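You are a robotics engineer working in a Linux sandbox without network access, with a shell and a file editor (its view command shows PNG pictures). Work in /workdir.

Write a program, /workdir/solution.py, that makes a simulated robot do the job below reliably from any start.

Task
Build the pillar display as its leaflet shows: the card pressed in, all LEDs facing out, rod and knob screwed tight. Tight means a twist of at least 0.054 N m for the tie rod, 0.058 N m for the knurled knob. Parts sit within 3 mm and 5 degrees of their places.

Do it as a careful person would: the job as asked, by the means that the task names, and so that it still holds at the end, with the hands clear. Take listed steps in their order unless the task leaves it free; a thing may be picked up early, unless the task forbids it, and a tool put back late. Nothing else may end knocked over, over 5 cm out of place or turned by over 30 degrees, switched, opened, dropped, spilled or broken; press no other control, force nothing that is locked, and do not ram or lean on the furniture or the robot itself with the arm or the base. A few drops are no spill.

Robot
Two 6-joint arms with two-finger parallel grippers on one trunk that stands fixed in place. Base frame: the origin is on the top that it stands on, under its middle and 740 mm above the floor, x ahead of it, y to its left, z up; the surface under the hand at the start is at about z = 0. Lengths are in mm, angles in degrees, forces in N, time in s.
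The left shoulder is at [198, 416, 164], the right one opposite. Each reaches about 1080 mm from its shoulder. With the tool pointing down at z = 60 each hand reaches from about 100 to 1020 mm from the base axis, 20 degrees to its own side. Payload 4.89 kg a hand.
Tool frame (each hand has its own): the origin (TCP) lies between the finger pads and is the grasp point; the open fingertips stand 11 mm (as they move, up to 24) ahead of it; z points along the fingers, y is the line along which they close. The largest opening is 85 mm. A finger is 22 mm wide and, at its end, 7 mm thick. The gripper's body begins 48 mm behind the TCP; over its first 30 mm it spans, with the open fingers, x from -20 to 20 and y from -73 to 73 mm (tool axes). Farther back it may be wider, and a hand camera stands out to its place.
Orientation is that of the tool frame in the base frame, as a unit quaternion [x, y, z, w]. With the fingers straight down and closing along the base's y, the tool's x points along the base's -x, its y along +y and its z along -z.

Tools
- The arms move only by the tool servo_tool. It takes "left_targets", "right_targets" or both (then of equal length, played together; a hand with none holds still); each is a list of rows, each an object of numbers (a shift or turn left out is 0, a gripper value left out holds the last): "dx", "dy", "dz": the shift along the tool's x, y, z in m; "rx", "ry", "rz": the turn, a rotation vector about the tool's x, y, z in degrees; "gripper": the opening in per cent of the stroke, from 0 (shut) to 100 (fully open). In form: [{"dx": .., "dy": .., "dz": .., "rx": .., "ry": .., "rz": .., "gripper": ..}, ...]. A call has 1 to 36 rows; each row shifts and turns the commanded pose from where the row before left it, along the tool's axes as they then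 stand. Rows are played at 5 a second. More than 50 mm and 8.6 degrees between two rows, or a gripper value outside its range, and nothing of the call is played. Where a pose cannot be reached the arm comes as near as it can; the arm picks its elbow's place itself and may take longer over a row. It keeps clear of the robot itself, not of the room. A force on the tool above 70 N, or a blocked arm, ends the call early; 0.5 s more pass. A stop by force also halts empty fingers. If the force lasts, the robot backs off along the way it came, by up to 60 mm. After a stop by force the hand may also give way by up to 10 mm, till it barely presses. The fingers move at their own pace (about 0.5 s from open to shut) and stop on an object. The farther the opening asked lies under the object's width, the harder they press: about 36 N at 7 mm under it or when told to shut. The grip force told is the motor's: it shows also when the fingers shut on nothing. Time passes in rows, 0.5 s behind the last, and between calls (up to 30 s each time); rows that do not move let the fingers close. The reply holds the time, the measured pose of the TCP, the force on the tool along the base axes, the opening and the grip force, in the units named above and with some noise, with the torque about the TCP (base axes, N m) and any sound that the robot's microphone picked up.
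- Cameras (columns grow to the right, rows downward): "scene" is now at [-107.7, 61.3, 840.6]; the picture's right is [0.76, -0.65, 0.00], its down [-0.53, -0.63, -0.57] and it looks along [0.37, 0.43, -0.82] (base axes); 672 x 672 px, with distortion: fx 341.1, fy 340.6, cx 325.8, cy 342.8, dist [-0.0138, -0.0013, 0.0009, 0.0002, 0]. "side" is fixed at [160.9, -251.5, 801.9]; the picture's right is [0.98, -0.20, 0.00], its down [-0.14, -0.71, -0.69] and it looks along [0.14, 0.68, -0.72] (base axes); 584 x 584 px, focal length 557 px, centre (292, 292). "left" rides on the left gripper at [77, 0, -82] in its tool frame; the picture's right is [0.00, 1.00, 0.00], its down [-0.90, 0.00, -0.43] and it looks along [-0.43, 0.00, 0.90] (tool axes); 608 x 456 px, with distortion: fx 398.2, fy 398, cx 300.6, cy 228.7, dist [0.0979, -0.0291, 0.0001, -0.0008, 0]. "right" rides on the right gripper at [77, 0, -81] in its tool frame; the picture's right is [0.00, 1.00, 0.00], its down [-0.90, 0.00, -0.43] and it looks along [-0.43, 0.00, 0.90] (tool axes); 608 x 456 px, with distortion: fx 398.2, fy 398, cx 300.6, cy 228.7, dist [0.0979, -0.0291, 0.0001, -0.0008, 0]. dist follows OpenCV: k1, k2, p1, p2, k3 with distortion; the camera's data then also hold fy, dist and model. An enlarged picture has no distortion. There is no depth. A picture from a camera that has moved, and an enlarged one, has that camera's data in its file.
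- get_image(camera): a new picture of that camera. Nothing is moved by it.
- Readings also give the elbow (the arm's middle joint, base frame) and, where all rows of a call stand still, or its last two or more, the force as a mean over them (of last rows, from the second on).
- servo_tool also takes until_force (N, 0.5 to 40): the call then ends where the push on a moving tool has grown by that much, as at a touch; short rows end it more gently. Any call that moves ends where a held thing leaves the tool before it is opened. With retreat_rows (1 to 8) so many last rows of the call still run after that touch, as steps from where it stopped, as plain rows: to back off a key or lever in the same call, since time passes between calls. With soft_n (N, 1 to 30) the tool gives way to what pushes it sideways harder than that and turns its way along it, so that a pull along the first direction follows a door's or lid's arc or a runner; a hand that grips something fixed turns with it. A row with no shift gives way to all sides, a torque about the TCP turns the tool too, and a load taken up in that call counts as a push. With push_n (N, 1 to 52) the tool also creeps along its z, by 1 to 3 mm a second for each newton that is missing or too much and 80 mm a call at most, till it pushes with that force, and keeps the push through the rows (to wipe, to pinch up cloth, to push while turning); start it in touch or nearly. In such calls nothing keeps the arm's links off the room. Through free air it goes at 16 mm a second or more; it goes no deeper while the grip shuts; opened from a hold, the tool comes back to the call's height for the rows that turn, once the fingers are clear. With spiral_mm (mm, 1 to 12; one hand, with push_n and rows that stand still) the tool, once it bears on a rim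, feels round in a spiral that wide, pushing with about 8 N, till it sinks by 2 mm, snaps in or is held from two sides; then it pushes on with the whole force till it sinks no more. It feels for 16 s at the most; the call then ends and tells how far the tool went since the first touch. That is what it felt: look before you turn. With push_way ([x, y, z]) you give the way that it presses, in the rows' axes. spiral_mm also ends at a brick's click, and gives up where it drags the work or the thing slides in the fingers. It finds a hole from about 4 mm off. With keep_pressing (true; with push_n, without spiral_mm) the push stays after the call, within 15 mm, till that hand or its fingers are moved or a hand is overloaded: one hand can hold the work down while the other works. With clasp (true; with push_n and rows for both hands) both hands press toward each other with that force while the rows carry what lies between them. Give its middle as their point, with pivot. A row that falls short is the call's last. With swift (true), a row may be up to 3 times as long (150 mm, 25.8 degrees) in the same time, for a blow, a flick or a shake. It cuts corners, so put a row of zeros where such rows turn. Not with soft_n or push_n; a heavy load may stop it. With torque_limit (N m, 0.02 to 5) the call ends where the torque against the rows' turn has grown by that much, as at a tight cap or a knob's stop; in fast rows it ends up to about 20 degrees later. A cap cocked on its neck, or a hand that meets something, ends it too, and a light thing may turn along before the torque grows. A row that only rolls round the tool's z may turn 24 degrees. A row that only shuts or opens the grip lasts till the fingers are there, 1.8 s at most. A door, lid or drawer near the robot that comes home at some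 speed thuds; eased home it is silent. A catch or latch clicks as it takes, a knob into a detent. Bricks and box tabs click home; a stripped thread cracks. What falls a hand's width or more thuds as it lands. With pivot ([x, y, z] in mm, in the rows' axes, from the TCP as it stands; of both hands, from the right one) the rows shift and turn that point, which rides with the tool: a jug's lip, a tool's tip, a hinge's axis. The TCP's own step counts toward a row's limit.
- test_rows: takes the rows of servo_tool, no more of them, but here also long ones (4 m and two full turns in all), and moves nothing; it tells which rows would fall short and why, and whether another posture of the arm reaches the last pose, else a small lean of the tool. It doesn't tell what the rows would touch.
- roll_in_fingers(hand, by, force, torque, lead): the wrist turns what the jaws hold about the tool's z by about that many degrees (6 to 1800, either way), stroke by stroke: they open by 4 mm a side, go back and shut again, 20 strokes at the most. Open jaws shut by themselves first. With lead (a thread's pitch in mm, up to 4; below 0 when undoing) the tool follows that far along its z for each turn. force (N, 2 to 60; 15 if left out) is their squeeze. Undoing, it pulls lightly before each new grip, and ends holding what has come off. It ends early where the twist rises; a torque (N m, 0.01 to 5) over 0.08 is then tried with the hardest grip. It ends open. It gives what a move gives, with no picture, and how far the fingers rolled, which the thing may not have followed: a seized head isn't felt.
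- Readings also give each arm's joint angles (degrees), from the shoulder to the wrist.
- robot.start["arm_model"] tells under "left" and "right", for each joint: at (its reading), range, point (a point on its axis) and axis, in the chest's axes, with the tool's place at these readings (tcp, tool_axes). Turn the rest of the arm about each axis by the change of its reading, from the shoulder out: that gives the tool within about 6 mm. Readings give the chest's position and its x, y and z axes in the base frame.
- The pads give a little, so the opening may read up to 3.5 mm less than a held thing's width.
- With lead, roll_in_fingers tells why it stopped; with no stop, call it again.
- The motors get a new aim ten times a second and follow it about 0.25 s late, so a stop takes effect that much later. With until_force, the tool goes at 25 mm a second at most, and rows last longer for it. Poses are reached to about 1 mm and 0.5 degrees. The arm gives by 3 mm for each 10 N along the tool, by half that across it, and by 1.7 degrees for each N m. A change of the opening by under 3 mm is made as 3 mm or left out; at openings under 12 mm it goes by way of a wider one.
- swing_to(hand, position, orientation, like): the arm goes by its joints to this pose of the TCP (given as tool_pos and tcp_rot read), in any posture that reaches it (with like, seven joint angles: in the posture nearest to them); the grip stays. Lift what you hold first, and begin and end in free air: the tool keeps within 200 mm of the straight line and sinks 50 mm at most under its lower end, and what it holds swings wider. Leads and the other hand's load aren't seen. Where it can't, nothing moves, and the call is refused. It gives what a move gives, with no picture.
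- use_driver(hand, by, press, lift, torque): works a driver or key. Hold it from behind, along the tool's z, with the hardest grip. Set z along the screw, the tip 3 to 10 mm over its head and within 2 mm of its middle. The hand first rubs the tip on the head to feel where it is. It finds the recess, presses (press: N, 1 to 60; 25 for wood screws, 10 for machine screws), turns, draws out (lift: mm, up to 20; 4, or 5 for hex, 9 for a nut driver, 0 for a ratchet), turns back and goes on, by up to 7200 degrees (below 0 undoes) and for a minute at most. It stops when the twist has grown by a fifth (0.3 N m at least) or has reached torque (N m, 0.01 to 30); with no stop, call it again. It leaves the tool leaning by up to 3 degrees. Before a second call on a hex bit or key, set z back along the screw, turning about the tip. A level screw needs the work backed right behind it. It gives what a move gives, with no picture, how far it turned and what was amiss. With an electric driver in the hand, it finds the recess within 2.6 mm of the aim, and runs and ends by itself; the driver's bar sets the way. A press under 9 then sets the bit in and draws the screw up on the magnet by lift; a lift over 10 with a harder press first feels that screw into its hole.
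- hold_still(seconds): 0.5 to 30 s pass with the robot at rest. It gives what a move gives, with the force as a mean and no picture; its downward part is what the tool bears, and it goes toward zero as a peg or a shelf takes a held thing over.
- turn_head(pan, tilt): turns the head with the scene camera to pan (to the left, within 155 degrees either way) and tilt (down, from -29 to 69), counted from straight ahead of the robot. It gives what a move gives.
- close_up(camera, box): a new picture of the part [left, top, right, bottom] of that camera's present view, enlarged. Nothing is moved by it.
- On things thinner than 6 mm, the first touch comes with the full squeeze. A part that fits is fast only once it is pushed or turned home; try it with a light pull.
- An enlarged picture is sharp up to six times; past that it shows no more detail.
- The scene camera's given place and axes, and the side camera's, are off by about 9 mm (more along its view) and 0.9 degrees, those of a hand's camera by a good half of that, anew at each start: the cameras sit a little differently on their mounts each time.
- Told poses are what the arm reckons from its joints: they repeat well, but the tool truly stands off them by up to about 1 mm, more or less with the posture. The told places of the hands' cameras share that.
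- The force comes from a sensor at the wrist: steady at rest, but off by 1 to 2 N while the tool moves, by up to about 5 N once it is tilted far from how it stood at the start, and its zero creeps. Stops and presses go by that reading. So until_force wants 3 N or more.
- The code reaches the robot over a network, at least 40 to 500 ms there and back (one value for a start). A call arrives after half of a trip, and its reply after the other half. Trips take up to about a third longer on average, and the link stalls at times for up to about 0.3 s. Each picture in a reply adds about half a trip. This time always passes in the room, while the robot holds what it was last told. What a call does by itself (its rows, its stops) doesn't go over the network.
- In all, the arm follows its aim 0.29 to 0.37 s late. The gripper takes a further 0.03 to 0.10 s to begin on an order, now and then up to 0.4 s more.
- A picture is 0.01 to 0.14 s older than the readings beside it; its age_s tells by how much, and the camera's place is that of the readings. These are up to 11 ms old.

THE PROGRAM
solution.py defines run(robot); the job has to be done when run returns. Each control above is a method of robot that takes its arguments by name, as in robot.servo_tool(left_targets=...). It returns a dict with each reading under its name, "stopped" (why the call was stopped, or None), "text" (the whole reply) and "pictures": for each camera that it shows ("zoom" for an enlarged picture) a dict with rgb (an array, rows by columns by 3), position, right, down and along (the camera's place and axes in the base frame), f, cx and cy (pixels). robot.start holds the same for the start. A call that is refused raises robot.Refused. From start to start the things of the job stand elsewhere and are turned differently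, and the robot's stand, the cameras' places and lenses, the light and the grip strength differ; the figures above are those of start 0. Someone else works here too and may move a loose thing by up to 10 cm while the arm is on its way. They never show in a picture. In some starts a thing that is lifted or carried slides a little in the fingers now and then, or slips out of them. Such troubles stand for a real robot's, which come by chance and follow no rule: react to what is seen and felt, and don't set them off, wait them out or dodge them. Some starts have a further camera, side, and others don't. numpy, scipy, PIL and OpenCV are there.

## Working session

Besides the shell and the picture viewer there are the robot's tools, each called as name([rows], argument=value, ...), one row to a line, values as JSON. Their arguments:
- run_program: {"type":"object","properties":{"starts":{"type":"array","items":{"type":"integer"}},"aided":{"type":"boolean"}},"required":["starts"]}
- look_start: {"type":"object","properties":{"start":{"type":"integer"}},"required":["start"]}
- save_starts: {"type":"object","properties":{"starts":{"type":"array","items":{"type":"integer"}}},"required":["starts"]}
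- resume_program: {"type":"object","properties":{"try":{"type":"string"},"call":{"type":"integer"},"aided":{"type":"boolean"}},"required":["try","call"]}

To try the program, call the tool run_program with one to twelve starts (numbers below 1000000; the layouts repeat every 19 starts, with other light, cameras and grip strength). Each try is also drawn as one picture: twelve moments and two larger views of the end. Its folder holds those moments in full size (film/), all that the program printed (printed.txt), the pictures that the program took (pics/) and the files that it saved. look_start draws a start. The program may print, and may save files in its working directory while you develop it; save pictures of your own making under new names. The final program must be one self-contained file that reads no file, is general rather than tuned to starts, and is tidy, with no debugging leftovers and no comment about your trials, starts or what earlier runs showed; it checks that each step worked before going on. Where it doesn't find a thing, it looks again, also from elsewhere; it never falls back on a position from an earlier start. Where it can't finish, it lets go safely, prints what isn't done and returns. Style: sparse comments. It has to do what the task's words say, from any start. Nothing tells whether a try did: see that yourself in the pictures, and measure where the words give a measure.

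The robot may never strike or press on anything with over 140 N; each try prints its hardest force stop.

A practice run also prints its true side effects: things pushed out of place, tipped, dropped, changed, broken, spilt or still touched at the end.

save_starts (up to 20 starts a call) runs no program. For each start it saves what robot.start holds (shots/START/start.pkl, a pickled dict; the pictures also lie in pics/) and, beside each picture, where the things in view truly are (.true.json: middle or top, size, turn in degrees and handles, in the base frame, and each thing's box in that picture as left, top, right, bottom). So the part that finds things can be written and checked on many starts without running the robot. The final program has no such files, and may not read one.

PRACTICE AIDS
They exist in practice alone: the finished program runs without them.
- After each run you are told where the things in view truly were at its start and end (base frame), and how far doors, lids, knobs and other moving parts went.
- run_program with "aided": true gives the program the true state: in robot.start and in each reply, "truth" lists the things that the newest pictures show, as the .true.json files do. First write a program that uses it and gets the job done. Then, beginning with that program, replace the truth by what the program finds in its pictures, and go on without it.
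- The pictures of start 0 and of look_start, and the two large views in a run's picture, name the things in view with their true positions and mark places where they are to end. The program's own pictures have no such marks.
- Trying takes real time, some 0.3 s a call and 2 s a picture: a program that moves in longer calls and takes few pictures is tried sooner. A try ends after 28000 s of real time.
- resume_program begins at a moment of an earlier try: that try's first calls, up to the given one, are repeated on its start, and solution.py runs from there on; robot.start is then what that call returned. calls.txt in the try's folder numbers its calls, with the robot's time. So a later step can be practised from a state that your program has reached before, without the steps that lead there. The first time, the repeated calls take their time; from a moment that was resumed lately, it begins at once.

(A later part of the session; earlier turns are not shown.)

```bash
cd /workdir && cat src/h_job.py
```

```text
# ---------------------------------------------------------------- the job

TIGHT = 0.08  # N m
NAMES = {'card': 'card', 'rod': 'tie rod', 'post': 'corner post', 'module': 'LED module', 'cap': 'cap', 'knob': 'knob'}


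class Slid(Trouble):
    """The held part has slid so far that it has to be taken anew."""


def hops(option):
    """Offsets to try in turn when a part does not go in."""
    if option.parent is None:
        return [(0, 0)]
    if option.grasp.edgewise:
        return [(0, y * (1.4 if option.part.kind == 'card' else 3)) for y in (0, 1, -1, 2, -2, 3, -3, 4, -4)]
    if option.parent.kind == 'rack':
        return [(0, 0), (3, 0), (-3, 0), (6, 0), (-6, 0), (0, 3), (0, -3)]
    if option.part.kind == 'module':
        return [(x, y) for y in (0, 2.5, -2.5) for x in (0, 1.6, -1.6, 3.2, -3.2)]
    rings = [(r * math.cos(a), r * math.sin(a)) for r, n in ((1.8, 6), (3.6, 10))
             for a in np.arange(n) * 2 * math.pi / n]
    return [(0, 0)] + sorted(rings, key=lambda hop: math.hypot(hop[0], 1.2 * hop[1]))


class Job:
    def __init__(self, robot):
        self.rig = Rig(robot)
        self.world = self.rig.world
        self.planner = Planner(self.world)
        self.sight = Sight(self.rig, self.planner)
        self.base, self.rack = self.sight.kit['base'], self.sight.kit['rack']
        self.todo = list(ORDER)
        self.rack_moved, self.lost, self.card_home = np.zeros(2), None, False

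    def clearance(self, part, grasp):
        """How far the hand draws back from a grasp to have its fingers well over the part."""
        return part.corners()[:, 2].max() - apply(part.T @ grasp.G, (0, 0, PAD))[2] + 40

    def seize(self, option):
        """Looks at a part and shuts the fingers on it."""
        part, arm, grasp = option.part, option.arm, option.grasp
        height = self.clearance(part, grasp)
        self.sight.calibrate(arm)
        if not part.astray:
            self.rig.grip(arm, 85)
            self.sight.look([arm], part.parent or part, part.T @ grasp.G)
        self.rig.grip(arm, grasp.width + SPARE)
        self.rig.travel(arm, part.drawn(grasp.G, height))
        try:
            self.sight.pinpoint(arm, part)
            self.close_on(option, height)
        except Missing:
            if not part.astray:
                self.sight.look([arm], part.parent or part)
            raise

    def close_on(self, option, height):
        part, arm, grasp = option.part, option.arm, option.grasp
        self.rig.move(arm, [part.drawn(grasp.G, h) for h in (height, height - 24)], 15)
        blocked = self.rig.feel(arm, part.T @ grasp.G)
        if not blocked:
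            self.rig.grip(arm, 0)
        note('seize', part.kind, blocked, arm.opening, untwist(inv(arm.T) @ part.T @ grasp.G), self.rig.force(arm))  # DBG
        if blocked or abs(arm.opening - grasp.width) > 2.5:
            self.world.shunned[arm].append(part.T @ grasp.G)
            self.rig.grip(arm, grasp.width + SPARE)
            self.rig.move(arm, part.drawn(grasp.G, height), 15)
            raise Missing(f'the fingers missed the {part.kind}')

    def take(self, option):
        """Takes a part and lifts it; True if it had fallen into its seat and could be finished where it was."""
        part, arm, grasp = option.part, option.arm, option.grasp
        self.seize(option)
        if part.parent is self.rack and len(self.world.on(self.rack)) == 1 and norm(self.rack_moved) > 20:
            self.slide(option, self.rack, -self.rack_moved)
        pad, depth = shift(z=PAD), stroke_of(part, part.parent) + part.sunk
        off = untwist(inv(arm.T @ pad) @ part.T @ grasp.G @ pad) * (1, 0, 1, 0, 1, 0)
        lifted = [part.drawn(grasp.G, depth + HOVER)]
        entered = option.parent is self.base and misfit(part, raised(option.target, self.height(option))) < 3
        if not part.astray:
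            part.home = part.parent, part.local
        part.attach(arm, arm.T @ pad @ twist(off) @ inv(grasp.G @ pad))
        part.views, part.sunk = [], 0
        arm.held, arm.gripped, arm.slid, self.rig.sounds = part, arm.opening, 0.0, ''
        if entered and self.height(option) < option.stroke + 1.5 and self.holds(option):
            return True
        if depth == 0:
            low = raised(arm.aim, 6)
            aside = (self.rig.way_up(arm, low, 0) or [low])[0]
            lifted = [low, aside, raised(aside, HOVER - 6)]
        self.rig.move(arm, lifted, 10)
        return False

    def slide(self, option, thing, offset):
        """Drags a thing by what is in the fingers, easing its weight so that it does not jam."""
        arm, before = option.arm, option.arm.T
        start = raised(arm.aim, 3)
        self.rig.move(arm, start, pressing=True)
        self.rig.feel(arm, shift(*offset * (1 + 3 / norm(offset))) @ start, 35)
        self.rig.move(arm, shift(*(arm.T - before)[:2, 3]) @ before)
        moved = (arm.T - before)[:2, 3]
        note('slide', thing.kind, offset, moved)  # DBG
        thing.local = shift(*moved) @ thing.local
        if thing is self.rack:
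            self.rack_moved = self.rack_moved + moved

    def let_go(self, option):
        arm = option.arm
        self.rig.grip(arm, option.grasp.width + LOOSE)
        self.rig.move(arm, raised(arm.aim, self.clearance(option.part, option.grasp)), 15)

    def make_room(self):
        """Slides the rack and the base away from a shoulder where they stand too near it."""
        for _ in range(3):
            offsets = self.planner.make_room(self.base, self.rack, self.todo)
            note('room', *offsets)  # DBG
            if not np.any(offsets):
                return
            for thing, offset in zip((self.rack, self.base), offsets):
                option = self.planner.drag(thing, offset) if offset.any() else None
                if option:
                    self.seize(option)
                    self.slide(option, thing, offset)
                    self.let_go(option)
                    self.sight.look([option.arm], thing, option.arm.T)

    def prepare(self):
        main = min(self.world.arms, key=lambda arm: norm(arm.foot - self.base.T[:3, 3]))
        self.sight.calibrate(main)
        for kind in ('rack', 'holder'):
            self.sight.look(self.world.arms, self.sight.kit[kind])
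        self.sight.fence()
        self.make_room()

    def detour(self, part):
        """A first move for a part on the table that cannot go to the base as it is."""
        planner, spots = self.planner, self.sight.free_spots(part)
        if not part.astray:
            return planner.relay(part, spots, lambda: planner.to_base(part, self.base))
        return planner.rescue(part, self.base, spots) or part.kind != 'cap' and planner.relay(
            part, self.sight.free_spots(part, part.shape.height / 2), lambda: planner.rescue(part, self.base, spots[:4]),
            lying(part)) or None

    def nudge(self, part):
        """Drags a stray part that cannot be taken where it lies to where it can, or at least to another place."""
        kept, drags = part.local, []
        for drag in self.planner.fingertip_drags(part, [T for thing, T in self.sight.refuted if thing is part]):
            part.local = shift(*drag[2]) @ kept
            drags = [drag] if self.detour(part) else drags or [drag, None]
            if len(drags) == 1:
                break
        part.local = kept
        if drags:
            arm, T, offset = drags[0]
            self.rig.grip(arm, 0)
            self.rig.travel(arm, raised(T, 40))
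            if self.rig.feel(arm, raised(T, -8), 6, 3):
                start = arm.T
                self.rig.move(arm, raised(start, -2.5), pressing=True)
                self.rig.move(arm, shift(*offset) @ arm.aim, 6, pressing=True, until_force=18)
                part.local = shift(*(arm.T - start)[:2, 3]) @ kept
                note('nudge', part.kind, offset, untwist(inv(T) @ start), (arm.T - start)[:3, 3], self.rig.force(arm), len(drags))  # DBG
            self.rig.move(arm, raised(arm.aim, 40), 15)

    def choose(self, kind):
        loose = next((t for t in self.world.things if t.kind == kind and t.parent is None), None)
        option = self.planner.next_move(kind, self.base) or loose and self.detour(loose)
        if loose and (option is None and (loose.astray or not self.planner.all_picks(loose))
                      or loose.astray and self.sight.trust(loose, loose.T) < 0.65):
            self.nudge(loose)
            self.lose(loose)
            raise Trouble(f'the {kind} could not be taken where it lay')
        if option is None:
            self.make_room()
            raise Trouble(f'no arm can bring the {kind} to the base')
        note('choose', kind, option.arm.name, f'{option.cost:.1f}', option.parent and option.parent.kind, np.round(option.seat[:3, 3]), option.grasp.width, f'{math.degrees(math.acos(min(1, -option.grasp.G[2, 2]))):.0f}')  # DBG
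        return option

    def height(self, option):
        """How far the part is above its seat."""
        return option.part.T[2, 3] - option.target[2, 3]

    def check_grasp(self, option, limit):
        part, arm = option.part, option.arm
        self.sight.in_hand(arm)
        swing = gap(inv(part.local), option.grasp.G)[1] * (part.kind == 'cap')
        if option.parent is self.base and (arm.slid > limit or swing > 3.5):
            raise Slid(f'the {part.kind} has slid in the fingers')

    def aim(self, option):
        """Measures the seat and the held part from beside the seat, then goes over it."""
        part, arm = option.part, option.arm

        def over(height):
            return raised(option.target @ inv(part.local), option.stroke + HOVER + height)
        if option.parent is None:
            self.rig.travel(arm, over(0))
        else:
            y = over(0)[:3, 1]
            poses = [((abs(a) + abs(b) + h) / 30, shift(*(a * unit(np.cross(UP, y)) + b * y)) @ over(h))
                     for a in (0, -40) for b in (22, -22, 50, -50) for h in (5, 35)]
            self.sight.look([arm], option.parent, over(0), poses)
        self.check_grasp(option, 8 if part.kind == 'card' else math.inf)
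        self.rig.travel(arm, over(0))

    def insert(self, option):
        """Lowers the held part into its seat; if that fails, it is drawn straight out again unless it holds fast."""
        try:
            self.feel_in(option)
        except Trouble as trouble:
            out = raised(option.arm.aim, max(option.stroke - self.height(option), 0) + HOVER)
            if isinstance(trouble, Dropped) or not self.rig.feel(option.arm, out, 10):
                raise

    def feel_in(self, option):
        part, arm = option.part, option.arm
        height = option.stroke + 2
        for k, hop in enumerate(hops(option)):
            goal = option.target @ shift(*hop) @ inv(part.local)
            self.rig.feel(arm, raised(goal, height + 3))
            note('over', part.kind, np.round(hop, 1), untwist(inv(option.target @ shift(*hop)) @ part.T))  # DBG
            touched = self.rig.feel(arm, raised(goal, -8), 6, 3.5, 10)
            note('touch', part.kind, touched, untwist(inv(option.target) @ part.T), self.rig.force(arm), truth(part))  # DBG
            if not touched or k == 0 and option.parent and self.sight.has_moved(arm, option.parent):
                break
            height = max(self.height(option), option.stroke)
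            if self.holds(option):
                return
            self.rig.move(arm, raised(arm.aim, max(height - self.height(option), 0) + 3), 10)
        raise Trouble(f'the {part.kind} does not go in')

    def holds(self, option):
        """Finishes what the first touch began, and tells whether the part may be let go."""
        kind, height = option.part.kind, self.height(option)
        if option.parent is self.base and kind == 'card':
            return self.press_card(option)
        if option.parent is self.base and kind in ('rod', 'knob'):
            return self.start_thread(option)
        if kind != 'cap' and 4 < height < min(option.stroke - 8, 30):
            self.rig.feel(option.arm, raised(option.arm.aim, -height - 8), 12, 3.5, 10)
            self.rig.move(option.arm, raised(option.arm.aim, 1.5))
            return True
        return height < (4 if option.parent else 12)

    def press_card(self, option):
        """Presses until the slot snaps; hard only once the slot has a hold of the card."""
        arm = option.arm
        if self.height(option) < 0.5 and 'snap' not in self.rig.sounds and not self.resists(arm, arm.T):
            return False
        if not self.snaps(arm, 15):
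            entered = option.part.T
            if self.height(option) > 4.3 and not self.resists(arm, arm.T):
                return False
            if not self.snaps(arm, 24):
                if not self.resists(arm, arm.T):
                    raise Slid('the card has slid in the fingers')
                if option.grasp.edgewise:
                    return True
                self.bear_on_shield(option, raised(entered, 0.7))
                if not (self.snaps(arm, 32) or self.snaps(arm, 40) or self.resists(arm, arm.T)):
                    raise Slid('the card does not hold')
        self.rig.feel(arm, raised(arm.aim, -8), 10, 2)
        note('card', f'{self.height(option):.1f}', self.rig.force(arm))  # DBG
        self.card_home = True
        return True

    def snaps(self, arm, force):
        """Presses straight down, allowing for the arm's greater give along the tool, unless a snap has been heard."""
        if 'snap' not in self.rig.sounds:
            give = 0.15 * force * (UP + arm.T[2, 2] * arm.T[:3, 2])
            self.rig.move(arm, shift(*-give - 7 * UP) @ arm.T, 2, until_force=force)
            note('card', force, f'{arm.held.T[2, 3] - 35.5:.1f}', self.rig.reply.get('heard'), self.rig.force(arm))  # DBG
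        return 'snap' in self.rig.sounds

    def bear_on_shield(self, option, card):
        """Takes the card anew by its top, with the fingertips on the ledge of its shield, where they cannot slide."""
        arm = option.arm
        tips = apply(arm.T, lattice((-11, 11), (0,), (fingertip(2),)))
        tip = tips[tips[:, 2] < tips[:, 2].min() + 1].mean(0)
        self.rig.grip(arm, option.grasp.width + LOOSE)
        with suppress(Trouble):
            self.rig.move(arm, shift(*apply(card, (0, 0, 52.7)) - tip) @ arm.T, 10)
        self.rig.grip(arm, 0)
        option.part.attach(arm, card)
        arm.gripped, arm.slid = arm.opening, SAG
        note('shield', arm.opening)  # DBG

    def resists(self, arm, T):
        """Whether the held part resists a light pull from the tool pose T."""
        self.rig.move(arm, T, pressing=True)
        rest = self.rig.force(arm)[2]
        self.rig.move(arm, raised(T, 2), pressing=True)
        note('pull', rest, rest - self.rig.force(arm)[2])  # DBG
        return rest - self.rig.force(arm)[2] > 1.5

    def start_thread(self, option):
        """Gives the part half a turn and tries with a light pull whether the thread has taken."""
        arm, axis, start = option.arm, option.target, raised(option.arm.aim, -1)
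        spare = max(math.degrees(arm.config(start)[5]) + 169, 0)
        poses = [axis @ turn(z=-a) @ inv(axis) @ start for a in FIRST_TURN if a <= spare]
        self.rig.move(arm, poses, pressing=True)
        note('turned', f'{self.height(option):.1f}', self.rig.force(arm))  # DBG
        taken = self.resists(arm, raised(poses[-1], 1))
        self.rig.move(arm, raised(poses[-1], 0.8) if taken else [raised(T, 3) for T in poses[::-1]])
        return taken

    def tighten(self, option):
        """Turns a part whose thread has taken until the twist stops it twice running."""
        arm, stops, turned = option.arm, 0, 0.0
        self.rig.grip(arm, option.grasp.width + LOOSE)
        centre = apply(option.target @ option.grasp.G, (0, 0, option.stroke * -0.6))
        centred = np.r_[arm.config(shift(*centre) @ DOWN)[:5], arm.config(arm.T)[5]]
        self.rig.move(arm, curve(arm, [arm.config(arm.aim), centred]))
        while stops < 2 and turned < 4000:
            reply = self.rig.read(self.rig.robot.roll_in_fingers(hand=arm.name, by=900, lead=1.0, torque=TIGHT))
            arm.aim, rolled = arm.T, abs(float(reply.get('fingers rolled', 900)))
            note('roll', reply['stopped'], rolled, arm.T[:3, 3], reply.get('heard'), arm.config(arm.T)[5])  # DBG
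            stops = 0 if not reply['stopped'] else stops + 1 if rolled < 45 else 1
            turned += max(rolled, 45)
        return stops == 2

    def release(self, option):
        """Lets go of a part that is down in its place, and checks that it stays there."""
        part, arm, fitted = option.part, option.arm, option.parent is self.base
        arm.held = None
        part.attach(option.parent, option.target)
        if fitted and part.kind in ('rod', 'knob'):
            good = self.tighten(option)
            self.let_go(option)
        else:
            self.let_go(option)
            good = self.card_home if fitted and part.kind == 'card' else self.sight.seated(arm, part)
        if not good or part.parent is None and part.kind not in TOPS:
            self.lose(part, doubt=not good)
        elif fitted:
            self.todo.remove(part.kind)

    def refuge(self, option, at_home):
        """Where the held part can be put for a new grasp: where it came from, or on the bare table."""
        part, (parent, seat), places = option.part, option.part.home, []
        stands = [([np.eye(4)], 0)] * (part.kind not in ('card', 'rod'))
        for rests, length in stands + [(lying(part), part.shape.height / 2)] * (part.kind != 'cap'):
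            spots = self.sight.free_spots(part, length)
            places += [(None, table_seats(some, rests)) for some in (spots[:6], spots[6:]) if some]
        places.insert(0 if at_home and parent else len(places), (parent, [seat @ turn(z=a) for a in TURNS[part.kind]]))
        return next(filter(None, (self.planner.seating(part, option.arm, option.grasp, *p) for p in places)), option)

    def deliver(self, option):
        """Places the held part; after a failure it tries afresh, and in the end stands the part somewhere safe."""
        part, arm, grasp = option.part, option.arm, option.grasp
        at_home = itertools.cycle((True, False, False))
        for attempt in range(8):
            try:
                if attempt == 0 and part.upright:
                    self.check_grasp(option, 7 if part.shape.height < 100 else 14)
                self.aim(option)
                self.insert(option)
                return option
            except Trouble as trouble:
                if isinstance(trouble, Dropped):
                    raise
                print(f'Trying again: {trouble}.')
                note('trouble', trouble)  # DBG
                onward = attempt < 3 and option.parent is self.base and not isinstance(trouble, Slid)
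            onward = onward and self.planner.seating(part, arm, grasp, *self.planner.open_seats(part, self.base))
            option = onward or self.refuge(option, next(at_home))
        raise Trouble(f'the {part.kind} cannot be set down')

    def lose(self, part, doubt=True):
        """Strikes a part off what is known, so that it is looked for next."""
        part.attach(None, part.T)
        self.sight.refuted += [(part, part.T)] * doubt
        self.world.things.remove(part)
        self.lost = part

    def recover(self):
        """Finds the lost part; it may be in a seat, in its holder or anywhere around."""
        part, (parent, local) = self.lost, self.lost.home or (None, self.lost.local)
        home, last = local if parent is None else parent.T @ local, part.T[:2, 3]
        seats = [self.base.T @ S for S in self.planner.open_seats(part, self.base)[1]]
        places = [last]
        for place in [home[:2, 3], self.base.T[:2, 3]] + [last + 230 * turn(z=a)[:2, 0] for a in range(0, 360, 60)]:
            places += [place] if norm(places - place).min() > 130 else []
        likely = [home, part.T, level(part.T)] + seats[::len(TURNS[part.kind])]
        part.local, part.views = self.sight.search(part, places, likely)
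        if part.kind in ('post', 'module') and part.T[2, 2] < -0.3:
            part.local = part.T @ end_for_end(part)
        if part.shape.rounds:
            part.local = part.T @ turn(z=math.degrees(math.atan2(-part.T[2, 0], part.T[2, 1])))
        self.world.things.append(part)
        self.lost, part.home = None, (parent, local)
        seat = min((self.base.T @ S for S in self.planner.open_seats(part, self.base)[1]), key=lambda S: misfit(part, S))
        if misfit(part, seat) < 4 and part.kind in ('post', 'module', 'cap'):
            part.attach(self.base, seat)
            part.views = []
            self.todo.remove(part.kind)
        elif parent and min(misfit(part, parent.T @ local @ turn(z=a)) for a in range(0, 360, 90)) < 7:
            part.attach(parent, part.T)
        elif part.kind in TOPS and misfit(part, level(part.T)) < 3:
            part.local, part.views = level(part.T), []
        elif part.upright:
            under = [t for t in self.sight.standing() if box_distances(part.T[:3, 3], t.T, t.shape.boxes) < 45]
            part.sunk = max([stroke_of(part, t) for t in under] + [0])
        note('found', part.kind, part.parent and part.parent.kind, part.astray, part.sunk, untwist(part.T), truth(part))  # DBG

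    def step(self):
        if self.lost:
            return self.recover()
        option = self.choose(self.todo[0])
        part, arm = option.part, option.arm
        try:
            self.release(option if self.take(option) else self.deliver(option))
        except Dropped:
            note('dropped', part.kind, part.T[:3, 3])  # DBG
            arm.held = None
            self.lose(part)
            self.rig.grip(arm, option.grasp.width + LOOSE)
            self.rig.move(arm, raised(arm.aim, max(OVERHEAD - arm.T[2, 3], 40)), 15)
            raise
        except Missing:
            self.lose(part)
            raise

    def loosen(self):
        """Opens fingers that were left shut."""
        for arm in self.world.arms:
            if arm.shut and arm.held is None:
                self.rig.grip(arm, arm.opening + LOOSE)

    def persist(self, action, attempts=6):
        for attempt in range(attempts):
            try:
                return action()
            except Trouble as trouble:
                if attempt == attempts - 1 or isinstance(trouble, Hopeless) or any(arm.held for arm in self.world.arms):
                    raise
                print(f'Trying again: {trouble}.')
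                note('trouble', trouble)  # DBG
                self.loosen()

    def build(self):
        self.sight.survey()
        self.persist(self.prepare)
        for _ in range(5 * len(ORDER)):
            if not self.todo:
                return
            self.persist(self.step)
        raise Trouble('too many attempts have failed')

    def withdraw(self):
        """Lowers what is still held until it is borne, lets go and raises the hands."""
        for arm in self.world.arms:
            with suppress(Trouble):
                if arm.held:
                    self.rig.feel(arm, raised(arm.aim, -arm.held.corners()[:, 2].min() - 8), 5)
            arm.held = None
            with suppress(Trouble):
                self.loosen()
                if arm.T[2, 3] < OVERHEAD + 70:
                    self.rig.move(arm, raised(arm.aim, OVERHEAD + 70 - arm.T[2, 3]), 15)


def run(robot):
    job = Job(robot)
    start_notes(job)  # DBG
    try:
        job.build()
        print('The pillar display is built.')
    except (Trouble, robot.Refused) as trouble:
        print(f'Stopped: {trouble}. Not done:', ', '.join(NAMES[kind] for kind in job.todo))
    job.withdraw()
```

```bash
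cd /workdir && cat src/b_arm.py; sed -n 130,145p runs/045_start71/trace.txt | cut -c1-300
```

```text
# ---------------------------------------------------------------- the arms

PAD = 12.0  # a grasp's point lies this far ahead of the TCP
SAG = 24.0  # how far a part may slide in the fingers and still be held
HOVER = SAG + 8
OVERHEAD = 190.0  # above everything on the table
MAST = np.array([(0, 0, 35, 62), (45, 0, 100, 45), (-55, 0, 100, 45)]
                + [(13 - 0.2 * z, 0, z, 40) for z in range(140, 800, 50)] + [(-140, 0, 860, 100)], float)


def fingertip(opening):
    """How far the fingers' ends are ahead of the TCP."""
    return math.sqrt(57 ** 2 - (opening / 2 - 5) ** 2) - 32.5


def finger_boxes(opening):
    half, tip = opening / 2, fingertip(opening)
    one = [((-11, half, tip - 7), (11, half + 7, tip)), ((-11, half, tip - 38), (11, half + 14, tip - 6)),
           ((-14, half + 2, tip - 58), (14, half + 32, tip - 40)), ((-18, 20, -84), (18, 65 + opening / 8, -56)),
           ((-18, half / 2 + 8, -58), (18, half / 2 + 48, tip - 58))]
    one = np.array(one, float)
    return np.sort(np.concatenate([one, one * (1, -1, 1)]), axis=1)


def hand_balls(opening, known={}):
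    """The gripper and its camera as balls in the tool frame, margins included."""
    key = round(opening)
    if key not in known:
        balls = [fill(low, high, 5 if high[2] > -30 else 10) for low, high in finger_boxes(key)]
        balls = np.concatenate(balls) + (0, 0, 0, 1)
        body = [(0, 0, -74, 28), (0, 22, -74, 27), (0, -22, -74, 27), (0, 0, -115, 44), (0, 0, -155, 46),
                (83, 0, -96, 26), (55, 0, -112, 22), (-44, 0, -102, 31)]
        known[key] = np.concatenate([balls, body])
    return known[key]


def part_balls(shape, T, sag=SAG):
    """A part held at pose T in the tool frame as balls, with the room that it takes if it slides down."""
    low, high = shape.bounds
    balls = fill(np.minimum(low, -6) * (1, 1, 0) - sag * UP, np.maximum(high, 6), 9)
    return np.c_[apply(T, balls[:, :3]), balls[:, 3]]


class Arm:
    """A UR5e in its elbow-up posture.

    A config is (heading, reach and height of the wrist, pitch, lean, roll), angles in radians.
    """
    UPPER, FORE, SHOULDER, ASIDE, WRIST, TOOL = 425.0, 392.0, 164.0, 134.0, 100.0, 242.0
    HOUSING = (70.0, 115.0, 160.0)

    def __init__(self, name, foot):
        self.name, self.foot = name, np.array([foot[0], foot[1], 0.0])
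        self.side = -1.0 if name == 'left' else 1.0
        self.column = np.array([(*foot[:2], z, r) for z, r in ((15, 80), (80, 66), (160, 66), (195, 62))])
        self.T, self.aim = np.eye(4), np.eye(4)
        self.opening, self.shut = 85.0, False
        self.held, self.gripped, self.slid = None, 0.0, 0.0
        self.eye, self.calibrated = np.eye(4), False

    def axes(self, heading, pitch):
        zero = np.zeros_like(heading)
        ahead = np.stack([np.cos(heading), np.sin(heading), zero], -1)
        left = np.stack([-np.sin(heading), np.cos(heading), zero], -1)
        c, s = np.cos(pitch)[..., None], np.sin(pitch)[..., None]
        return ahead, left, c * ahead - s * UP, -s * ahead - c * UP

    def config(self, T):
        x, z = T[..., :3, 0], T[..., :3, 2]
        w = T[..., :3, 3] - self.TOOL * z - self.foot
        reach = np.sqrt(np.maximum(w[..., 0] ** 2 + w[..., 1] ** 2 - self.ASIDE ** 2, 0))
        heading = np.arctan2(w[..., 1], w[..., 0]) - self.side * np.arctan2(self.ASIDE, reach)
        heading = (heading + math.pi) % (2 * math.pi) - math.pi
        ahead, left, _, _ = self.axes(heading, heading)
        pitch = np.arctan2(-(z * ahead).sum(-1), -z[..., 2])
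        link = self.axes(heading, pitch)[2]
        lean = np.arcsin(np.clip((z * left).sum(-1), -1, 1))
        roll = np.arctan2((x * np.cross(z, link)).sum(-1), -(x * link).sum(-1))
        return np.stack([heading, reach, w[..., 2], pitch, lean, roll], -1)

    def pose(self, c):
        heading, reach, height, pitch, lean, roll = np.moveaxis(c, -1, 0)
        ahead, left, link, down = self.axes(heading, pitch)
        z = np.cos(lean)[..., None] * down + np.sin(lean)[..., None] * left
        x = np.sin(roll)[..., None] * np.cross(z, link) - np.cos(roll)[..., None] * link
        T = np.zeros(heading.shape + (4, 4))
        T[..., :3, 0], T[..., :3, 1], T[..., :3, 2], T[..., 3, 3] = x, np.cross(z, x), z, 1
        T[..., :3, 3] = (self.foot + reach[..., None] * ahead + self.side * self.ASIDE * left
                         + height[..., None] * UP + self.TOOL * z)
        return T

    def links(self, T):
        """For poses T: the room left to the joints' limits, and the links as balls."""
        heading, reach, height, pitch, lean, roll = np.moveaxis(self.config(T), -1, 0)
        ahead, left, link, _ = self.axes(heading, pitch)
        inward = self.side * left
        a, h = reach - self.WRIST * np.cos(pitch), height + self.WRIST * np.sin(pitch) - self.SHOULDER
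        span = np.maximum(np.hypot(a, h), 40)
        lift = np.arctan2(a, h) - np.arccos(
            np.clip((span ** 2 + self.UPPER ** 2 - self.FORE ** 2) / (2 * span * self.UPPER), -1, 1))
        room = np.minimum.reduce([
            span - 162, 800 - span, reach - 50, 3 * (166 - np.degrees(np.abs(heading))),
            3 * (168 - np.degrees(np.abs(roll))), 3 * (np.degrees(lift) + 88), 3 * (66 - np.degrees(np.abs(lean)))])
        shoulder = self.foot + self.SHOULDER * UP
        elbow = shoulder + self.UPPER * (np.sin(lift)[:, None] * ahead + np.cos(lift)[:, None] * UP)
        wrist = shoulder + a[:, None] * ahead + h[:, None] * UP
        hand, z = T[:, :3, 3] - self.TOOL * T[:, :3, 2], T[:, :3, 2]
        balls = [(shoulder + s * inward, 64) for s in self.HOUSING]
        balls += [(shoulder + f * (elbow - shoulder) + 138 * inward, 60) for f in np.linspace(0.1, 0.9, 7)]
        balls += [(elbow + s * inward, 72) for s in (7, 80, 150)]
        balls += [(elbow + f * (wrist - elbow) + 7 * inward, 54) for f in np.linspace(0.15, 0.9, 6)]
        balls += [(wrist + s * inward, 54) for s in (-15, 60, 130)]
        balls += [(wrist + self.ASIDE * inward - 25 * link, 54), (hand - 50 * link, 54),
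                  (hand - 20 * z, 54), (hand + 45 * z, 50)]
        return room, np.stack([np.c_[p, np.full(len(p), r)] for p, r in balls], 1)

    def carried(self, T, balls):
        """Balls given in the tool frame, at poses T."""
        points = np.einsum('nij,kj->nki', T[:, :3, :3], balls[:, :3]) + T[:, None, :3, 3]
        return np.concatenate([points, np.broadcast_to(balls[:, 3:], points.shape[:2] + (1,))], -1)

    def body(self, T, opening):
        """The hand as a few large balls, with the margin that the robot keeps to itself."""
        hand = [(0, 0, -80, 44), (0, 0, -120, 54), (83, 0, -96, 35), (-44, 0, -102, 41)]
        for s in (-1, 1):
            hand += [(0, s * (opening / 2 + 7), 8, 29), (0, s * (opening / 2 + 18), -28, 32),
                     (0, s * (50 + opening / 8), -62, 34)]
        return self.carried(T, np.array(hand))

    def bulk(self, T):
        """The whole arm as large balls, with what it holds."""
        balls = [self.links(T)[1], self.body(T, 85)]
        if self.held:
            *half, top = self.held.shape.bounds[1]
            axis = apply(self.held.local, lattice((0,), (0,), np.linspace(0, top, 4)))
            balls.append(self.carried(T, np.c_[axis, np.full(4, norm(half) + 10)]))
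        return np.concatenate(balls, 1)

    def collar_gaps(self, balls):
        """For each pose, the least gap between the balls and the wide part of the first joint, just over the table."""
        d = np.stack([norm(balls[..., :2] - self.foot[:2]) - 99, np.abs(balls[..., 2] - 77) - 39], -1)
        return (norm(np.maximum(d, 0)) + np.minimum(d.max(-1), 0) - balls[..., 3]).min(1)


def ball_gaps(a, b):
    """The least gap between balls a (poses, balls, 4) and balls b, for each pose."""
    d = norm(a[:, :, None, :3] - b[..., None, :, :3]) - a[:, :, None, 3] - b[..., None, :, 3]
    return d.min((1, 2))


def walls(ends):
    far, left, right = ends
    return [(np.eye(4), np.array([b], float)) for b in (
        [(far - 10, -3000, 0), (3000, 3000, 3000)], [(-3000, left + 20, 0), (3000, 3000, 3000)],
        [(-3000, -3000, 0), (3000, right - 20, 3000)])]


class World:
    """What stands where, and how much room an arm has among it."""

    def __init__(self, arms):
        self.arms, self.things, self.fixed, self.margin = arms, [], [], 0.0
        self.shunned = {arm: [] for arm in arms}  # poses that an arm has failed to get to

    def other(self, arm):
        return self.arms[arm is self.arms[0]]

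    def fence(self, leaflet, ends):
        """Takes in the walls, the leaflet and whatever stands beyond the kit on either side."""
        ys = [t.T[1, 3] for t in self.things] + [leaflet[1, 3]]
        spans = [(-228, 228), (-3000, min(ys) - leaflet[1, 3] - 260), (max(ys) - leaflet[1, 3] + 260, 3000)]
        self.fixed = [(leaflet @ turn(y=35), np.array([[(0, a, -10), (60, b, 40)], [(-14, a, 40), (60, b, 345)]]))
                      for a, b in spans]
        self.fixed += [(leaflet, np.array([[(120, a, 0), (200, b, 170)]], float)) for a, b in spans[:1]]
        self.fixed += [(np.eye(4), np.array([b], float)) for b in (
            [(150, -3000, 0), (3000, min(ys) - 200, 75)], [(150, max(ys) + 200, 0), (3000, 3000, 75)])]
        self.fixed += walls(ends)

    def on(self, parent, kind=None):
        return [t for t in self.things if t.parent is parent and kind in (None, t.kind)]

    def solids(self, ignore=()):
        loose = [t for t in self.things if not isinstance(t.parent, Arm) and t not in ignore]
        return [t.solid for t in loose] + self.fixed

    def ball_room(self, balls, ignore=(), cap=40.0):
        room = np.minimum((balls[..., 2] - balls[..., 3]).min(-1) + 1, cap)
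        for T, boxes in self.solids(ignore):
            corners = apply(T, lattice(*zip(boxes[:, 0].min(0), boxes[:, 1].max(0))))
            reach = balls[..., 3:] + cap
            near = ((balls[..., :3] > corners.min(0) - reach) & (balls[..., :3] < corners.max(0) + reach)).all(-1)
            if near.any():
                picked = balls[near]
                np.minimum.at(room, np.nonzero(near)[0], box_distances(picked[:, :3], T, boxes) - picked[:, 3])
        return room

    def room(self, arm, poses, opening, ignore=(), load=None):
        """The least free distance at each pose; below zero it is out of reach or touches something."""
        T = np.array(poses).reshape(-1, 4, 4)
        room, links = arm.links(T)
        whole = np.concatenate([links, arm.body(T, opening)], 1)
        columns = np.concatenate([a.column for a in self.arms])
        shoulder = 0.6 * links[:, 1:2] + 0.4 * links[:, 2:3] + (0, 0, 0, 10)
        upper = np.concatenate([links[:, :10] - (0, 0, 0, 6), shoulder], 1)
        room = np.minimum.reduce([room, ball_gaps(whole[:, 22:], upper),
                                  ball_gaps(whole[:, 13:], columns), ball_gaps(whole[:, 3:], MAST)]) - self.margin
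        live = room > -5
        if live.any():
            hand = hand_balls(opening) if load is None else np.concatenate([hand_balls(opening), load])
            hand = arm.carried(T[live], hand)
            room[live] = np.minimum.reduce([room[live], self.ball_room(links[live], ignore),
                                            self.ball_room(hand, ignore, 20.0),
                                            *(a.collar_gaps(hand) for a in self.arms)])
            if load is not None:
                robot = np.concatenate([links[live, :10], np.tile(arm.column, (live.sum(), 1, 1))], 1)
                room[live] = np.minimum(room[live], ball_gaps(hand[:, -len(load):], robot) - 6)
        return room

    def swing(self, arm, ignore=()):
        """The headings that the arm can turn to before its shoulder sweeps into something."""
        now = arm.config(arm.T)[0]
        headings = now + np.radians(np.arange(-200, 201))
        inward = arm.side * arm.axes(headings, headings)[1]
        balls = [np.c_[arm.foot + arm.SHOULDER * UP + s * inward, np.full(len(inward), 64)] for s in arm.HOUSING]
        room = self.ball_room(np.stack(balls, 1), ignore) - self.margin / 2
        tight = room < min(room[200], 1) - 0.01
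        above, below = np.nonzero(tight[200:])[0], np.nonzero(tight[200::-1])[0]
        return (headings[201 - below[0]] if len(below) else -math.pi,
                headings[199 + above[0]] if len(above) else math.pi)
641.1 l 11 {'until_force': 6.0} [233.5 216.8  61.2] 32.8 [-0.1, -0.8, 0.1]   {"left joints allow a turn about the tool's z of": [160.0, -180.0]}
642.4 l 1 {} [233.5 216.8  61.2] 14.8 [-0.1, -0.9, 0.2]   {"left joints allow a turn about the tool's z of": [160.0, -180.0]}
644.6 l 7 {} [233.4 217.1  93.1] 14.8 [0.2, -0.6, -1.1]   {"left joints allow a turn about the tool's z of": [160.0, -180.0]}
653.3 l 36 {} [172.7 154.1 197. ] 14.8 [-2.3, -0.5, -2.1]   {"left joints allow a turn about the tool's z of": [60.0, -280.0]}
656.8 l 8 {} [171.3 104.5 192.7] 14.8 [-3.0, 0.1, -1.9]   {"left joints allow a turn about the tool's z of": [60.0, -280.0]}
659.4 l 9 {'until_force': 6.0} [171.7 104.7 165.6] 14.8 [-2.8, 0.0, -1.6]   {"left joints allow a turn about the tool's z of": [60.0, -280.0]}
662.2 l 12 {'until_force': 6} [171.2 104.7 140.4] 14.8 [-2.1, 0.3, -0.1] stopped in row 10 (left hand): the force on the tool changed by as much as was asked; the commanded pose now l  {"left joints allow a turn about the tool's z of": [60.0, -280.0], 'stopped in row 10 (left hand)': "the force on t
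663.9 l 1 {} [171.1 104.7 140.4] 23.2 [-3.0, 0.0, -0.8]   {"left joints allow a turn about the tool's z of": [60.0, -280.0]}
666.0 l 6 {} [171.6 104.6 200.1] 23.2 [-2.9, 0.1, -1.9]   {"left joints allow a turn about the tool's z of": [60.0, -280.0]}
668.9 l 1 {} [262.1  90.4 171. ] 52.4 [161.7, -176.8, 163.0] stopped in row 1 (left hand): the force on the tool passed its limit at 366 N (the readings are from after the  {"left joints allow a turn about the tool's z of": [70.0, -270.0], 'the left wrist leant on something, up to 432 N': '', 'harde
677.2 l 34 {} [291.4 264.5 174.7] 57.2 [-1.5, -0.3, 0.0]   {"left joints allow a turn about the tool's z of": [180.0, -170.0], 'the left wrist leant on something, up to 346 N': '', 'hardest press of base, trunk or arm so far': '361 N', 'stops so far': '1, the hardest at 366 N'}
678.6 l 1 {} [291.4 264.5 174.6] 85.1 [-1.4, -0.1, 0.1]   {"left joints allow a turn about the tool's z of": [180.0, -170.0], 'hardest press of base, trunk or arm so far': '361 N', 'stops so far': '1, the hardest at 366 N'}
683.0 l 17 {} [242.9 269.  231.7] 85.1 [0.7, -0.4, -0.4]   {"left joints allow a turn about the tool's z of": [120.0, -220.0], 'hardest press of base, trunk or arm so far': '361 N', 'stops so far': '1, the hardest at 366 N'}
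684.7 l 1 {} [242.9 269.  231.6] 32.8 [0.6, -0.3, -0.5]   {"left joints allow a turn about the tool's z of": [120.0, -220.0], 'hardest press of base, trunk or arm so far': '361 N', 'stops so far': '1, the hardest at 366 N'}
687.4 l 9 {} [210.5 262.2 196.5] 32.8 [1.4, -0.2, 0.1]   {"left joints allow a turn about the tool's z of": [120.0, -220.0], 'hardest press of base, trunk or arm so far': '361 N', 'stops so far': '1, the hardest at 366 N'}
689.5 l 5 {} [210.  262.5 172. ] 32.8 [1.2, -0.2, -0.3]   {"left joints allow a turn about the tool's z of": [120.0, -220.0], 'hardest press of base, trunk or arm so far': '361 N', 'stops so far': '1, the hardest at 366 N'}
```

```bash
cd /workdir && ls runs/045_start71 | head -30; sed -n 138,140p runs/045_start71/trace.txt; grep -n "66[0-9]\.\|67[0-9]\." runs/045_start71/calls.txt | cut -c1-400 | head -20; cat dev/notes.py | head -120
```

```text
calls.txt
dbg
errs.txt
film
film.png
log.txt
pics
printed.txt
solution.py
trace.txt
666.0 l 6 {} [171.6 104.6 200.1] 23.2 [-2.9, 0.1, -1.9]   {"left joints allow a turn about the tool's z of": [60.0, -280.0]}
668.9 l 1 {} [262.1  90.4 171. ] 52.4 [161.7, -176.8, 163.0] stopped in row 1 (left hand): the force on the tool passed its limit at 366 N (the readings are from after the  {"left joints allow a turn about the tool's z of": [70.0, -270.0], 'the left wrist leant on something, up to 432 N': '', 'hardest press of base, trunk or arm so far': '361 N', 'stops so far': '1, the hardest at 366 N', 'stopped in row 1 (left hand)': 'the force on the tool passed its limit at 366 N (the readings are from after the stop); the commanded pose is now the measured one'}
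677.2 l 34 {} [291.4 264.5 174.7] 57.2 [-1.5, -0.3, 0.0]   {"left joints allow a turn about the tool's z of": [180.0, -170.0], 'the left wrist leant on something, up to 346 N': '', 'hardest press of base, trunk or arm so far': '361 N', 'stops so far': '1, the hardest at 366 N'}
216:216 662.2 s servo_tool
217:217 662.4 s close_up
218:218 663.9 s servo_tool
219:219 666.0 s servo_tool
220:220 666.2 s close_up
221:221 668.9 s servo_tool
222:222 677.2 s servo_tool
223:223 678.6 s servo_tool
772:772 1665.0 s servo_tool
773:773 1666.5 s servo_tool
774:774 1668.0 s servo_tool
775:775 1669.4 s servo_tool
776:776 1671.2 s servo_tool
777:777 1672.7 s servo_tool
import pickle,time,os
np.set_printoptions(precision=2,suppress=True,linewidth=200)
NOTES={'n':0,'job':None,'log':None}
def start_notes(job):
    NOTES['job']=job; NOTES['log']=open('log.txt','w'); NOTES['trace']=open('trace.txt','w'); NOTES['t0']=time.time(); os.makedirs('dbg',exist_ok=True)
def note(*a,match=None,view=None,more=None,pose=None,extra=None):
    job=NOTES['job']; a=list(a)
    if job is None: return
    if match is not None or view is not None:
        NOTES['n']+=1; name=f"dbg/{NOTES['n']:03d}_{a[0]}_{a[1]}"; v=view or match.view
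        im=np.clip(v.rgb*1.5,0,255).astype(np.uint8)
        if match is not None:
            for p,f in zip(match.pixels(match.x),match.fits): cv2.circle(im,tuple((p*16).astype(int)),16,(255,255,0) if f else (255,0,255),-1,cv2.LINE_AA,4)
            a+=[f'n={len(match.points)} s={match.support():.2f}',match.x]
        a+=[f"#{NOTES['n']}"]
        if pose is not None:
            g=Thing(a[1],pose)
            for p,q in v.project(apply(pose,edges_of(g,v.T[:3,3]))): cv2.line(im,tuple((p*16).astype(int)),tuple((q*16).astype(int)),(255,255,0),1,cv2.LINE_AA,4)
        cv2.imwrite(name+'.jpg',im[...,::-1],[cv2.IMWRITE_JPEG_QUALITY,88])
        th=job.world.things
        pickle.dump(dict(rgb=v.rgb.astype(np.uint8),f=v.f,centre=v.centre,told=v.told,eye=None if v.arm is None else v.arm.eye,screens=v.screens,balls=v.balls,ends=job.sight.ends,
            things=[(t.kind,t.T,th.index(t.parent) if t.parent in th else ('arm' if t.parent else None)) for t in th],
            chosen=[] if match is None else [th.index(t) for t in match.things if t in th],frame=None if match is None else match.frame,truth=NOTES.get('truth'),extra=extra or NOTES.get('extra'),pose=pose,more=[dict(rgb=w.rgb.astype(np.uint8),f=w.f,centre=w.centre,T=w.T,screens=w.screens,balls=w.balls) for w in more or []]),open(name+'.pkl','wb'))
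    print(f"{job.rig.reply['time_s']:.0f}",*a,file=NOTES['log'],flush=True)
def trace(rig,arm,rows,options):
    if NOTES['job'] is None: return
    r=rig.reply
    print(r['time_s'],arm.name[0],len(rows),options,arm.T[:3,3],arm.opening,r[arm.name+'_wrist_force'],(r['stopped'] or '')[:110],r.get('heard',''),{k:v for k,v in r.items() if k not in rig.robot.start and k not in ('heard','stopped','truth') and 'mean' not in k} or '',file=NOTES['trace'],flush=True)
def errs(arm,goal,n):
    if NOTES['job'] is None: return
    f=lambda A,B:np.r_[A[:3,3]-B[:3,3],Rotation.from_matrix(A[:3,:3]@B[:3,:3].T).as_rotvec(degrees=True)].round(3).tolist()
    print(repr((arm.name,n,f(goal,arm.aim),f(arm.T,goal),arm.config(arm.T).round(3).tolist())),file=open('errs.txt','a'))

TRUE={'card':'player card','rod':'tie rod','post':'corner post','module':'narrow led module','cap':'pillar cap','knob':'knurled knob','base':'pillar base','holder':'post holder','rack':'module holder'}
class Spy:
    def __init__(self,robot): self.r=robot
    def __getattr__(self,k):
        f=getattr(self.r,k)
        if k!='close_up': return f
        def g(**a):
            r=f(**a); NOTES['truth']=r.get('truth'); return r
        return g
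def truth(part,T=None):
    if T is not None: part=Thing(part.kind,T)
    t=NOTES.get('truth')
    if not t: return ''
    if isinstance(t,dict): t=t.get('things',[])
    mid=apply(part.T,part.shape.bounds.mean(0))
    c=[(np.array(x['centre'])-mid,x) for x in t if x['name']==TRUE[part.kind]]
    if not c: return 'TRUE none'
    d,x=min(c,key=lambda e:norm(e[0]))
    return f"TRUE {np.round(d@part.T[:3,:3],1)} tilt {x.get('tilt')}"
```

```bash
cd /workdir && cat dev/replay.py dev/draw.py; grep -v " spot \| cal \| orient " runs/045_start71/log.txt | awk '$1>560 && $1<720' | cut -c1-220
```

```text
"""The sim's stand-in robot in the world of a logged picture."""
import sys,re; sys.path.insert(0,'/workdir/dev')
from draw import *
def replay(run,n,t):
    d=pickle.load(open(glob.glob(f'/workdir/runs/{run}/dbg/{n:03d}_*.pkl')[0],'rb')); robot=Robot(int(run.split('start')[1])%19); job=Job(robot); rig,w,sight=job.rig,job.world,job.sight
    E=[eval(l) for l in open(f'/workdir/runs/{run}/errs.txt')]; TR=[l for l in open(f'/workdir/runs/{run}/trace.txt') if float(l.split()[0])<=t]
    for a in w.arms:
        l=[l for l in TR if l.split()[1]==a.name[0]][-1]; m=re.search(r'\[([^\]]*)\] (\S+)',l); pos=np.array(m.group(1).split(),float)
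        c=min((np.array(e[-1]) for e in E if e[0]==a.name),key=lambda c:norm(a.pose(c)[:3,3]-pos)); a.T=a.pose(c); a.T[:3,3]=pos; a.aim=robot.T[a.name]=a.T; a.opening=robot.op[a.name]=float(m.group(2)); a.calibrated=True
    th=[Thing(k,T) for k,T,p in d['things']]
    for x,(k,T,p) in zip(th,d['things']):
        if p=='arm':
            tool=d['told']@inv(MOUNT); a=min(w.arms,key=lambda a:norm(a.T[:3,3]-tool[:3,3])); x.parent=a; x.local=inv(tool)@T; a.held=x; a.shut=True
        elif p is not None: x.attach(th[p],T)
    w.things=th; sight.kit={x.kind:x for x in th if x.kind in TOPS}; job.base,job.rack=sight.kit['base'],sight.kit['rack']; sight.sought={}; sight.ends=d['ends']
    l=[l for l in open(f'/workdir/runs/{run}/log.txt') if ' leaflet [' in l][-1]; x,y,a=map(float,re.search(r'\[(.*)\]',l).group(1).split()); w.fence(flat(x,y,a+90)@shift(-97),d['ends'])
    rig.picture=lambda arm,*a,**k:rig.view(arm,arm.T); sight.fit=lambda v,t,*a:Fit(v,t.T); sight.pinpoint=lambda *a:0; sight.in_hand=lambda *a:0
    mv=rig.move
    def move(arm,poses,*a,**k): r=mv(arm,poses,*a,**k); say('   move',arm.name,len(np.reshape(poses,(-1,4,4))),arm.config(arm.T)*D,f'{time.process_time():.1f}'); return r
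    rig.move=move
    return job
import sim; from sim import *
def panel(w,ax,extra=(),size=620,span=1500,centre=(300,0,350),paths=()):
    im=np.full((size,size,3),255,np.uint8); s=size/span; c=np.array(centre)
    P={'top':lambda p:np.stack([-(p[...,1]-c[1]),-(p[...,0]-c[0])],-1),'side':lambda p:np.stack([p[...,0]-c[0],-(p[...,2]-c[2])],-1),'back':lambda p:np.stack([-(p[...,1]-c[1]),-(p[...,2]-c[2])],-1)}[ax]
    px=lambda p:np.clip(P(np.asarray(p,float))*s+size/2,-5000,5000).astype(np.int32)
    def solid(T,boxes,col):
        for b in boxes: cv2.polylines(im,[cv2.convexHull(px(apply(T,lattice(*b.T))))],True,col,1)
    def balls(B,col):
        for b in B: cv2.circle(im,tuple(px(b[:3]).tolist()),max(int(b[3]*s),1),col,1)
    for T,b in w.fixed[:4]: solid(T,b,(170,170,170))
    for t in w.things: solid(t.T,t.shape.boxes,(0,0,255) if t.astray or isinstance(t.parent,Arm) else (0,0,0))
    balls(MAST,(150,150,150))
    for a,T,col in [(a,a.T,c_) for a,c_ in zip(w.arms,((200,100,0),(0,140,0)))]+[(a,T,(200,0,200)) for a,T in extra]:
        balls(a.links(T[None])[1][0],col); balls(a.carried(T[None],hand_balls(a.opening))[0][-8:],col); balls(a.column,col); solid(T,finger_boxes(a.opening),col)
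    for p in paths: cv2.polylines(im,[px(np.array(p)[:,:3,3])],False,(0,160,255),2)
    return im
def show(w,extra=(),**k): cv2.imwrite('/tmp/a.png',np.hstack([panel(w,ax,extra,**k) for ax in('top','side','back')]))
def why(w,arm,T,opening=None,ignore=(),load=None):
    opening=arm.opening if opening is None else opening; T=np.array(T).reshape(-1,4,4); room,links=arm.links(T); whole=np.concatenate([links,arm.body(T,opening)],1); columns=np.concatenate([a.column for a in w.arms])
    shoulder=0.6*links[:,1:2]+0.4*links[:,2:3]+(0,0,0,10); upper=np.concatenate([links[:,:10]-(0,0,0,6),shoulder],1)
    hand=hand_balls(opening) if load is None else np.concatenate([hand_balls(opening),load]); hand=arm.carried(T,hand)
    return dict(joints=room.round(),self=ball_gaps(whole[:,22:],upper).round(),columns=ball_gaps(whole[:,13:],columns).round(),mast=ball_gaps(whole[:,3:],MAST).round(),links=w.ball_room(links,ignore).round(),hand=w.ball_room(hand,ignore,20.0).round())
566 look holder 0.91 n=85 s=0.96 [-0.06  0.25 -0.03  0.    0.   -0.01] #32
572 pin post 0.00 [-0.37  0.39 -0.    0.06  0.15  0.28] TRUE [ 0.2 -0.1  0.5] tilt 0 n=134 s=0.96 [-0.31  0.37 -0.    0.06  0.15  0.28] #33
578 seize post False 15.1 [-0.19  0.3   0.21 -0.16  0.16  0.36] [ 1.49 -0.37  0.38]
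581 hand post 1 [ 0.59 -0.01  0.13  0.   -0.12  0.  ] TRUE [-0.3 -0.7 -0.2] tilt 0 n=119 s=0.00 [0. 0. 0. 0. 0. 0.] #34
584 INJECT drop post [225. 269. 343.]
588 dropped post [229.09 266.4  210.37]
591 trouble injected
604 follow rack 0.58 [ 0.97  2.36 -0.55  0.    0.   -0.53]
604 far post [229. 266.] 0.67 0.66 0.65 #35
625 near post 0.76 TRUE [-0.5 -0.7  0.1] tilt 110 #36
625 found post None True 0 [ 325.65  148.34    9.02   49.29  -74.52 -120.3 ] TRUE [ 0.5 -0.7 -0.1] tilt 110
625 choose post left 22.4 base [-38. -38.  14.] 15 65
636 pin2 post 0.77 [-0.02  0.2   0.03  0.1  -0.08 -0.16] TRUE [ 0.5 -0.7 -0.1] tilt 110 n=129 s=0.89 [-0.19 -0.57 -0.55  0.    0.    0.  ] #37
642 seize post False 14.8 [ 0.16  0.31  0.48 -0.12  0.1   0.14] [ 0.07 -0.93  0.17]
653 look base 0.51 n=213 s=0.56 [ 0.16  0.45  0.43  0.    0.   -0.04] #38
653 hand post 1 [-0.    0.61 -0.3   0.24 -0.   -0.  ] TRUE [ 0.2 -0.5 -0. ] tilt 180 n=123 s=0.00 [0. 0. 0. 0. 0. 0.] #39
659 over post [0 0] [ 0.22 -0.14 24.78  0.05  0.01  0.04]
662 touch post True [ 0.21  0.01 -0.39 -0.11  0.01  0.04] [-2.1  0.3 -0.1] TRUE [49.8  0.5 56.5] tilt 180
662 there base n=168 s=0.76 [ 0.24 -0.75  0.22  0.02 -0.35 -0.03] #40
666 seated post TRUE [-0.   0.7  0.1] tilt 180 n=138 s=0.96 [ 0.18  0.27 -0.29  0.2   0.35  0.05] #41
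666 choose post left 1.4 base [-38.  38.  14.] 15 15
677 trouble the left arm did not get there: it fell short
677 choose post left 1.4 base [-38.  38.  14.] 15 15
683 look holder 0.91 n=61 s=0.94 [-0.04  0.08  0.31  0.    0.    0.01] #42
687 pin post 0.00 [-0.33  0.3  -0.11  0.05  0.14 -0.05] TRUE [-0.4 -0.9  0.3] tilt 0 n=134 s=0.93 [-0.28  0.27 -0.12  0.05  0.14 -0.05] #43
694 seize post False 14.8 [-0.22  0.36 -0.24  0.12  0.27 -0.28] [ 1.21 -0.19  0.41]
696 hand post 1 [ 0.29  0.   -0.16 -0.   -0.05  0.  ] TRUE [-0.4 -0.   0.3] tilt 0 n=118 s=0.00 [0. 0. 0. 0. 0. 0.] #44
703 look base 0.65 n=553 s=0.72 [4.24 4.31 0.05 0.   0.   4.07] #45
703 hand post 1 [ 0.18 -0.   -0.31 -0.   -0.   -0.  ] TRUE [-0.6 -0.   0.1] tilt 0 n=118 s=0.00 [0. 0. 0. 0. 0. 0.] #46
708 over post [0 0] [-0.2   0.08 25.27 -0.04  0.03 -0.2 ]
711 touch post True [-0.1   0.04 -0.12  0.08  0.16 -0.22] [0.1 0.2 1. ] TRUE [-0.8 24.  56.5] tilt 0
711 there base n=438 s=0.69 [-0.06 -0.44  0.39 -0.12  0.02 -0.01] #47
714 seated post TRUE [-0.2 -0.2  0.4] tilt 0 n=133 s=0.86 [ 0.12  0.14 -0.2   0.    0.36  0.06] #48
714 choose post left 1.3 base [ 38. -38.  14.] 15 15
```

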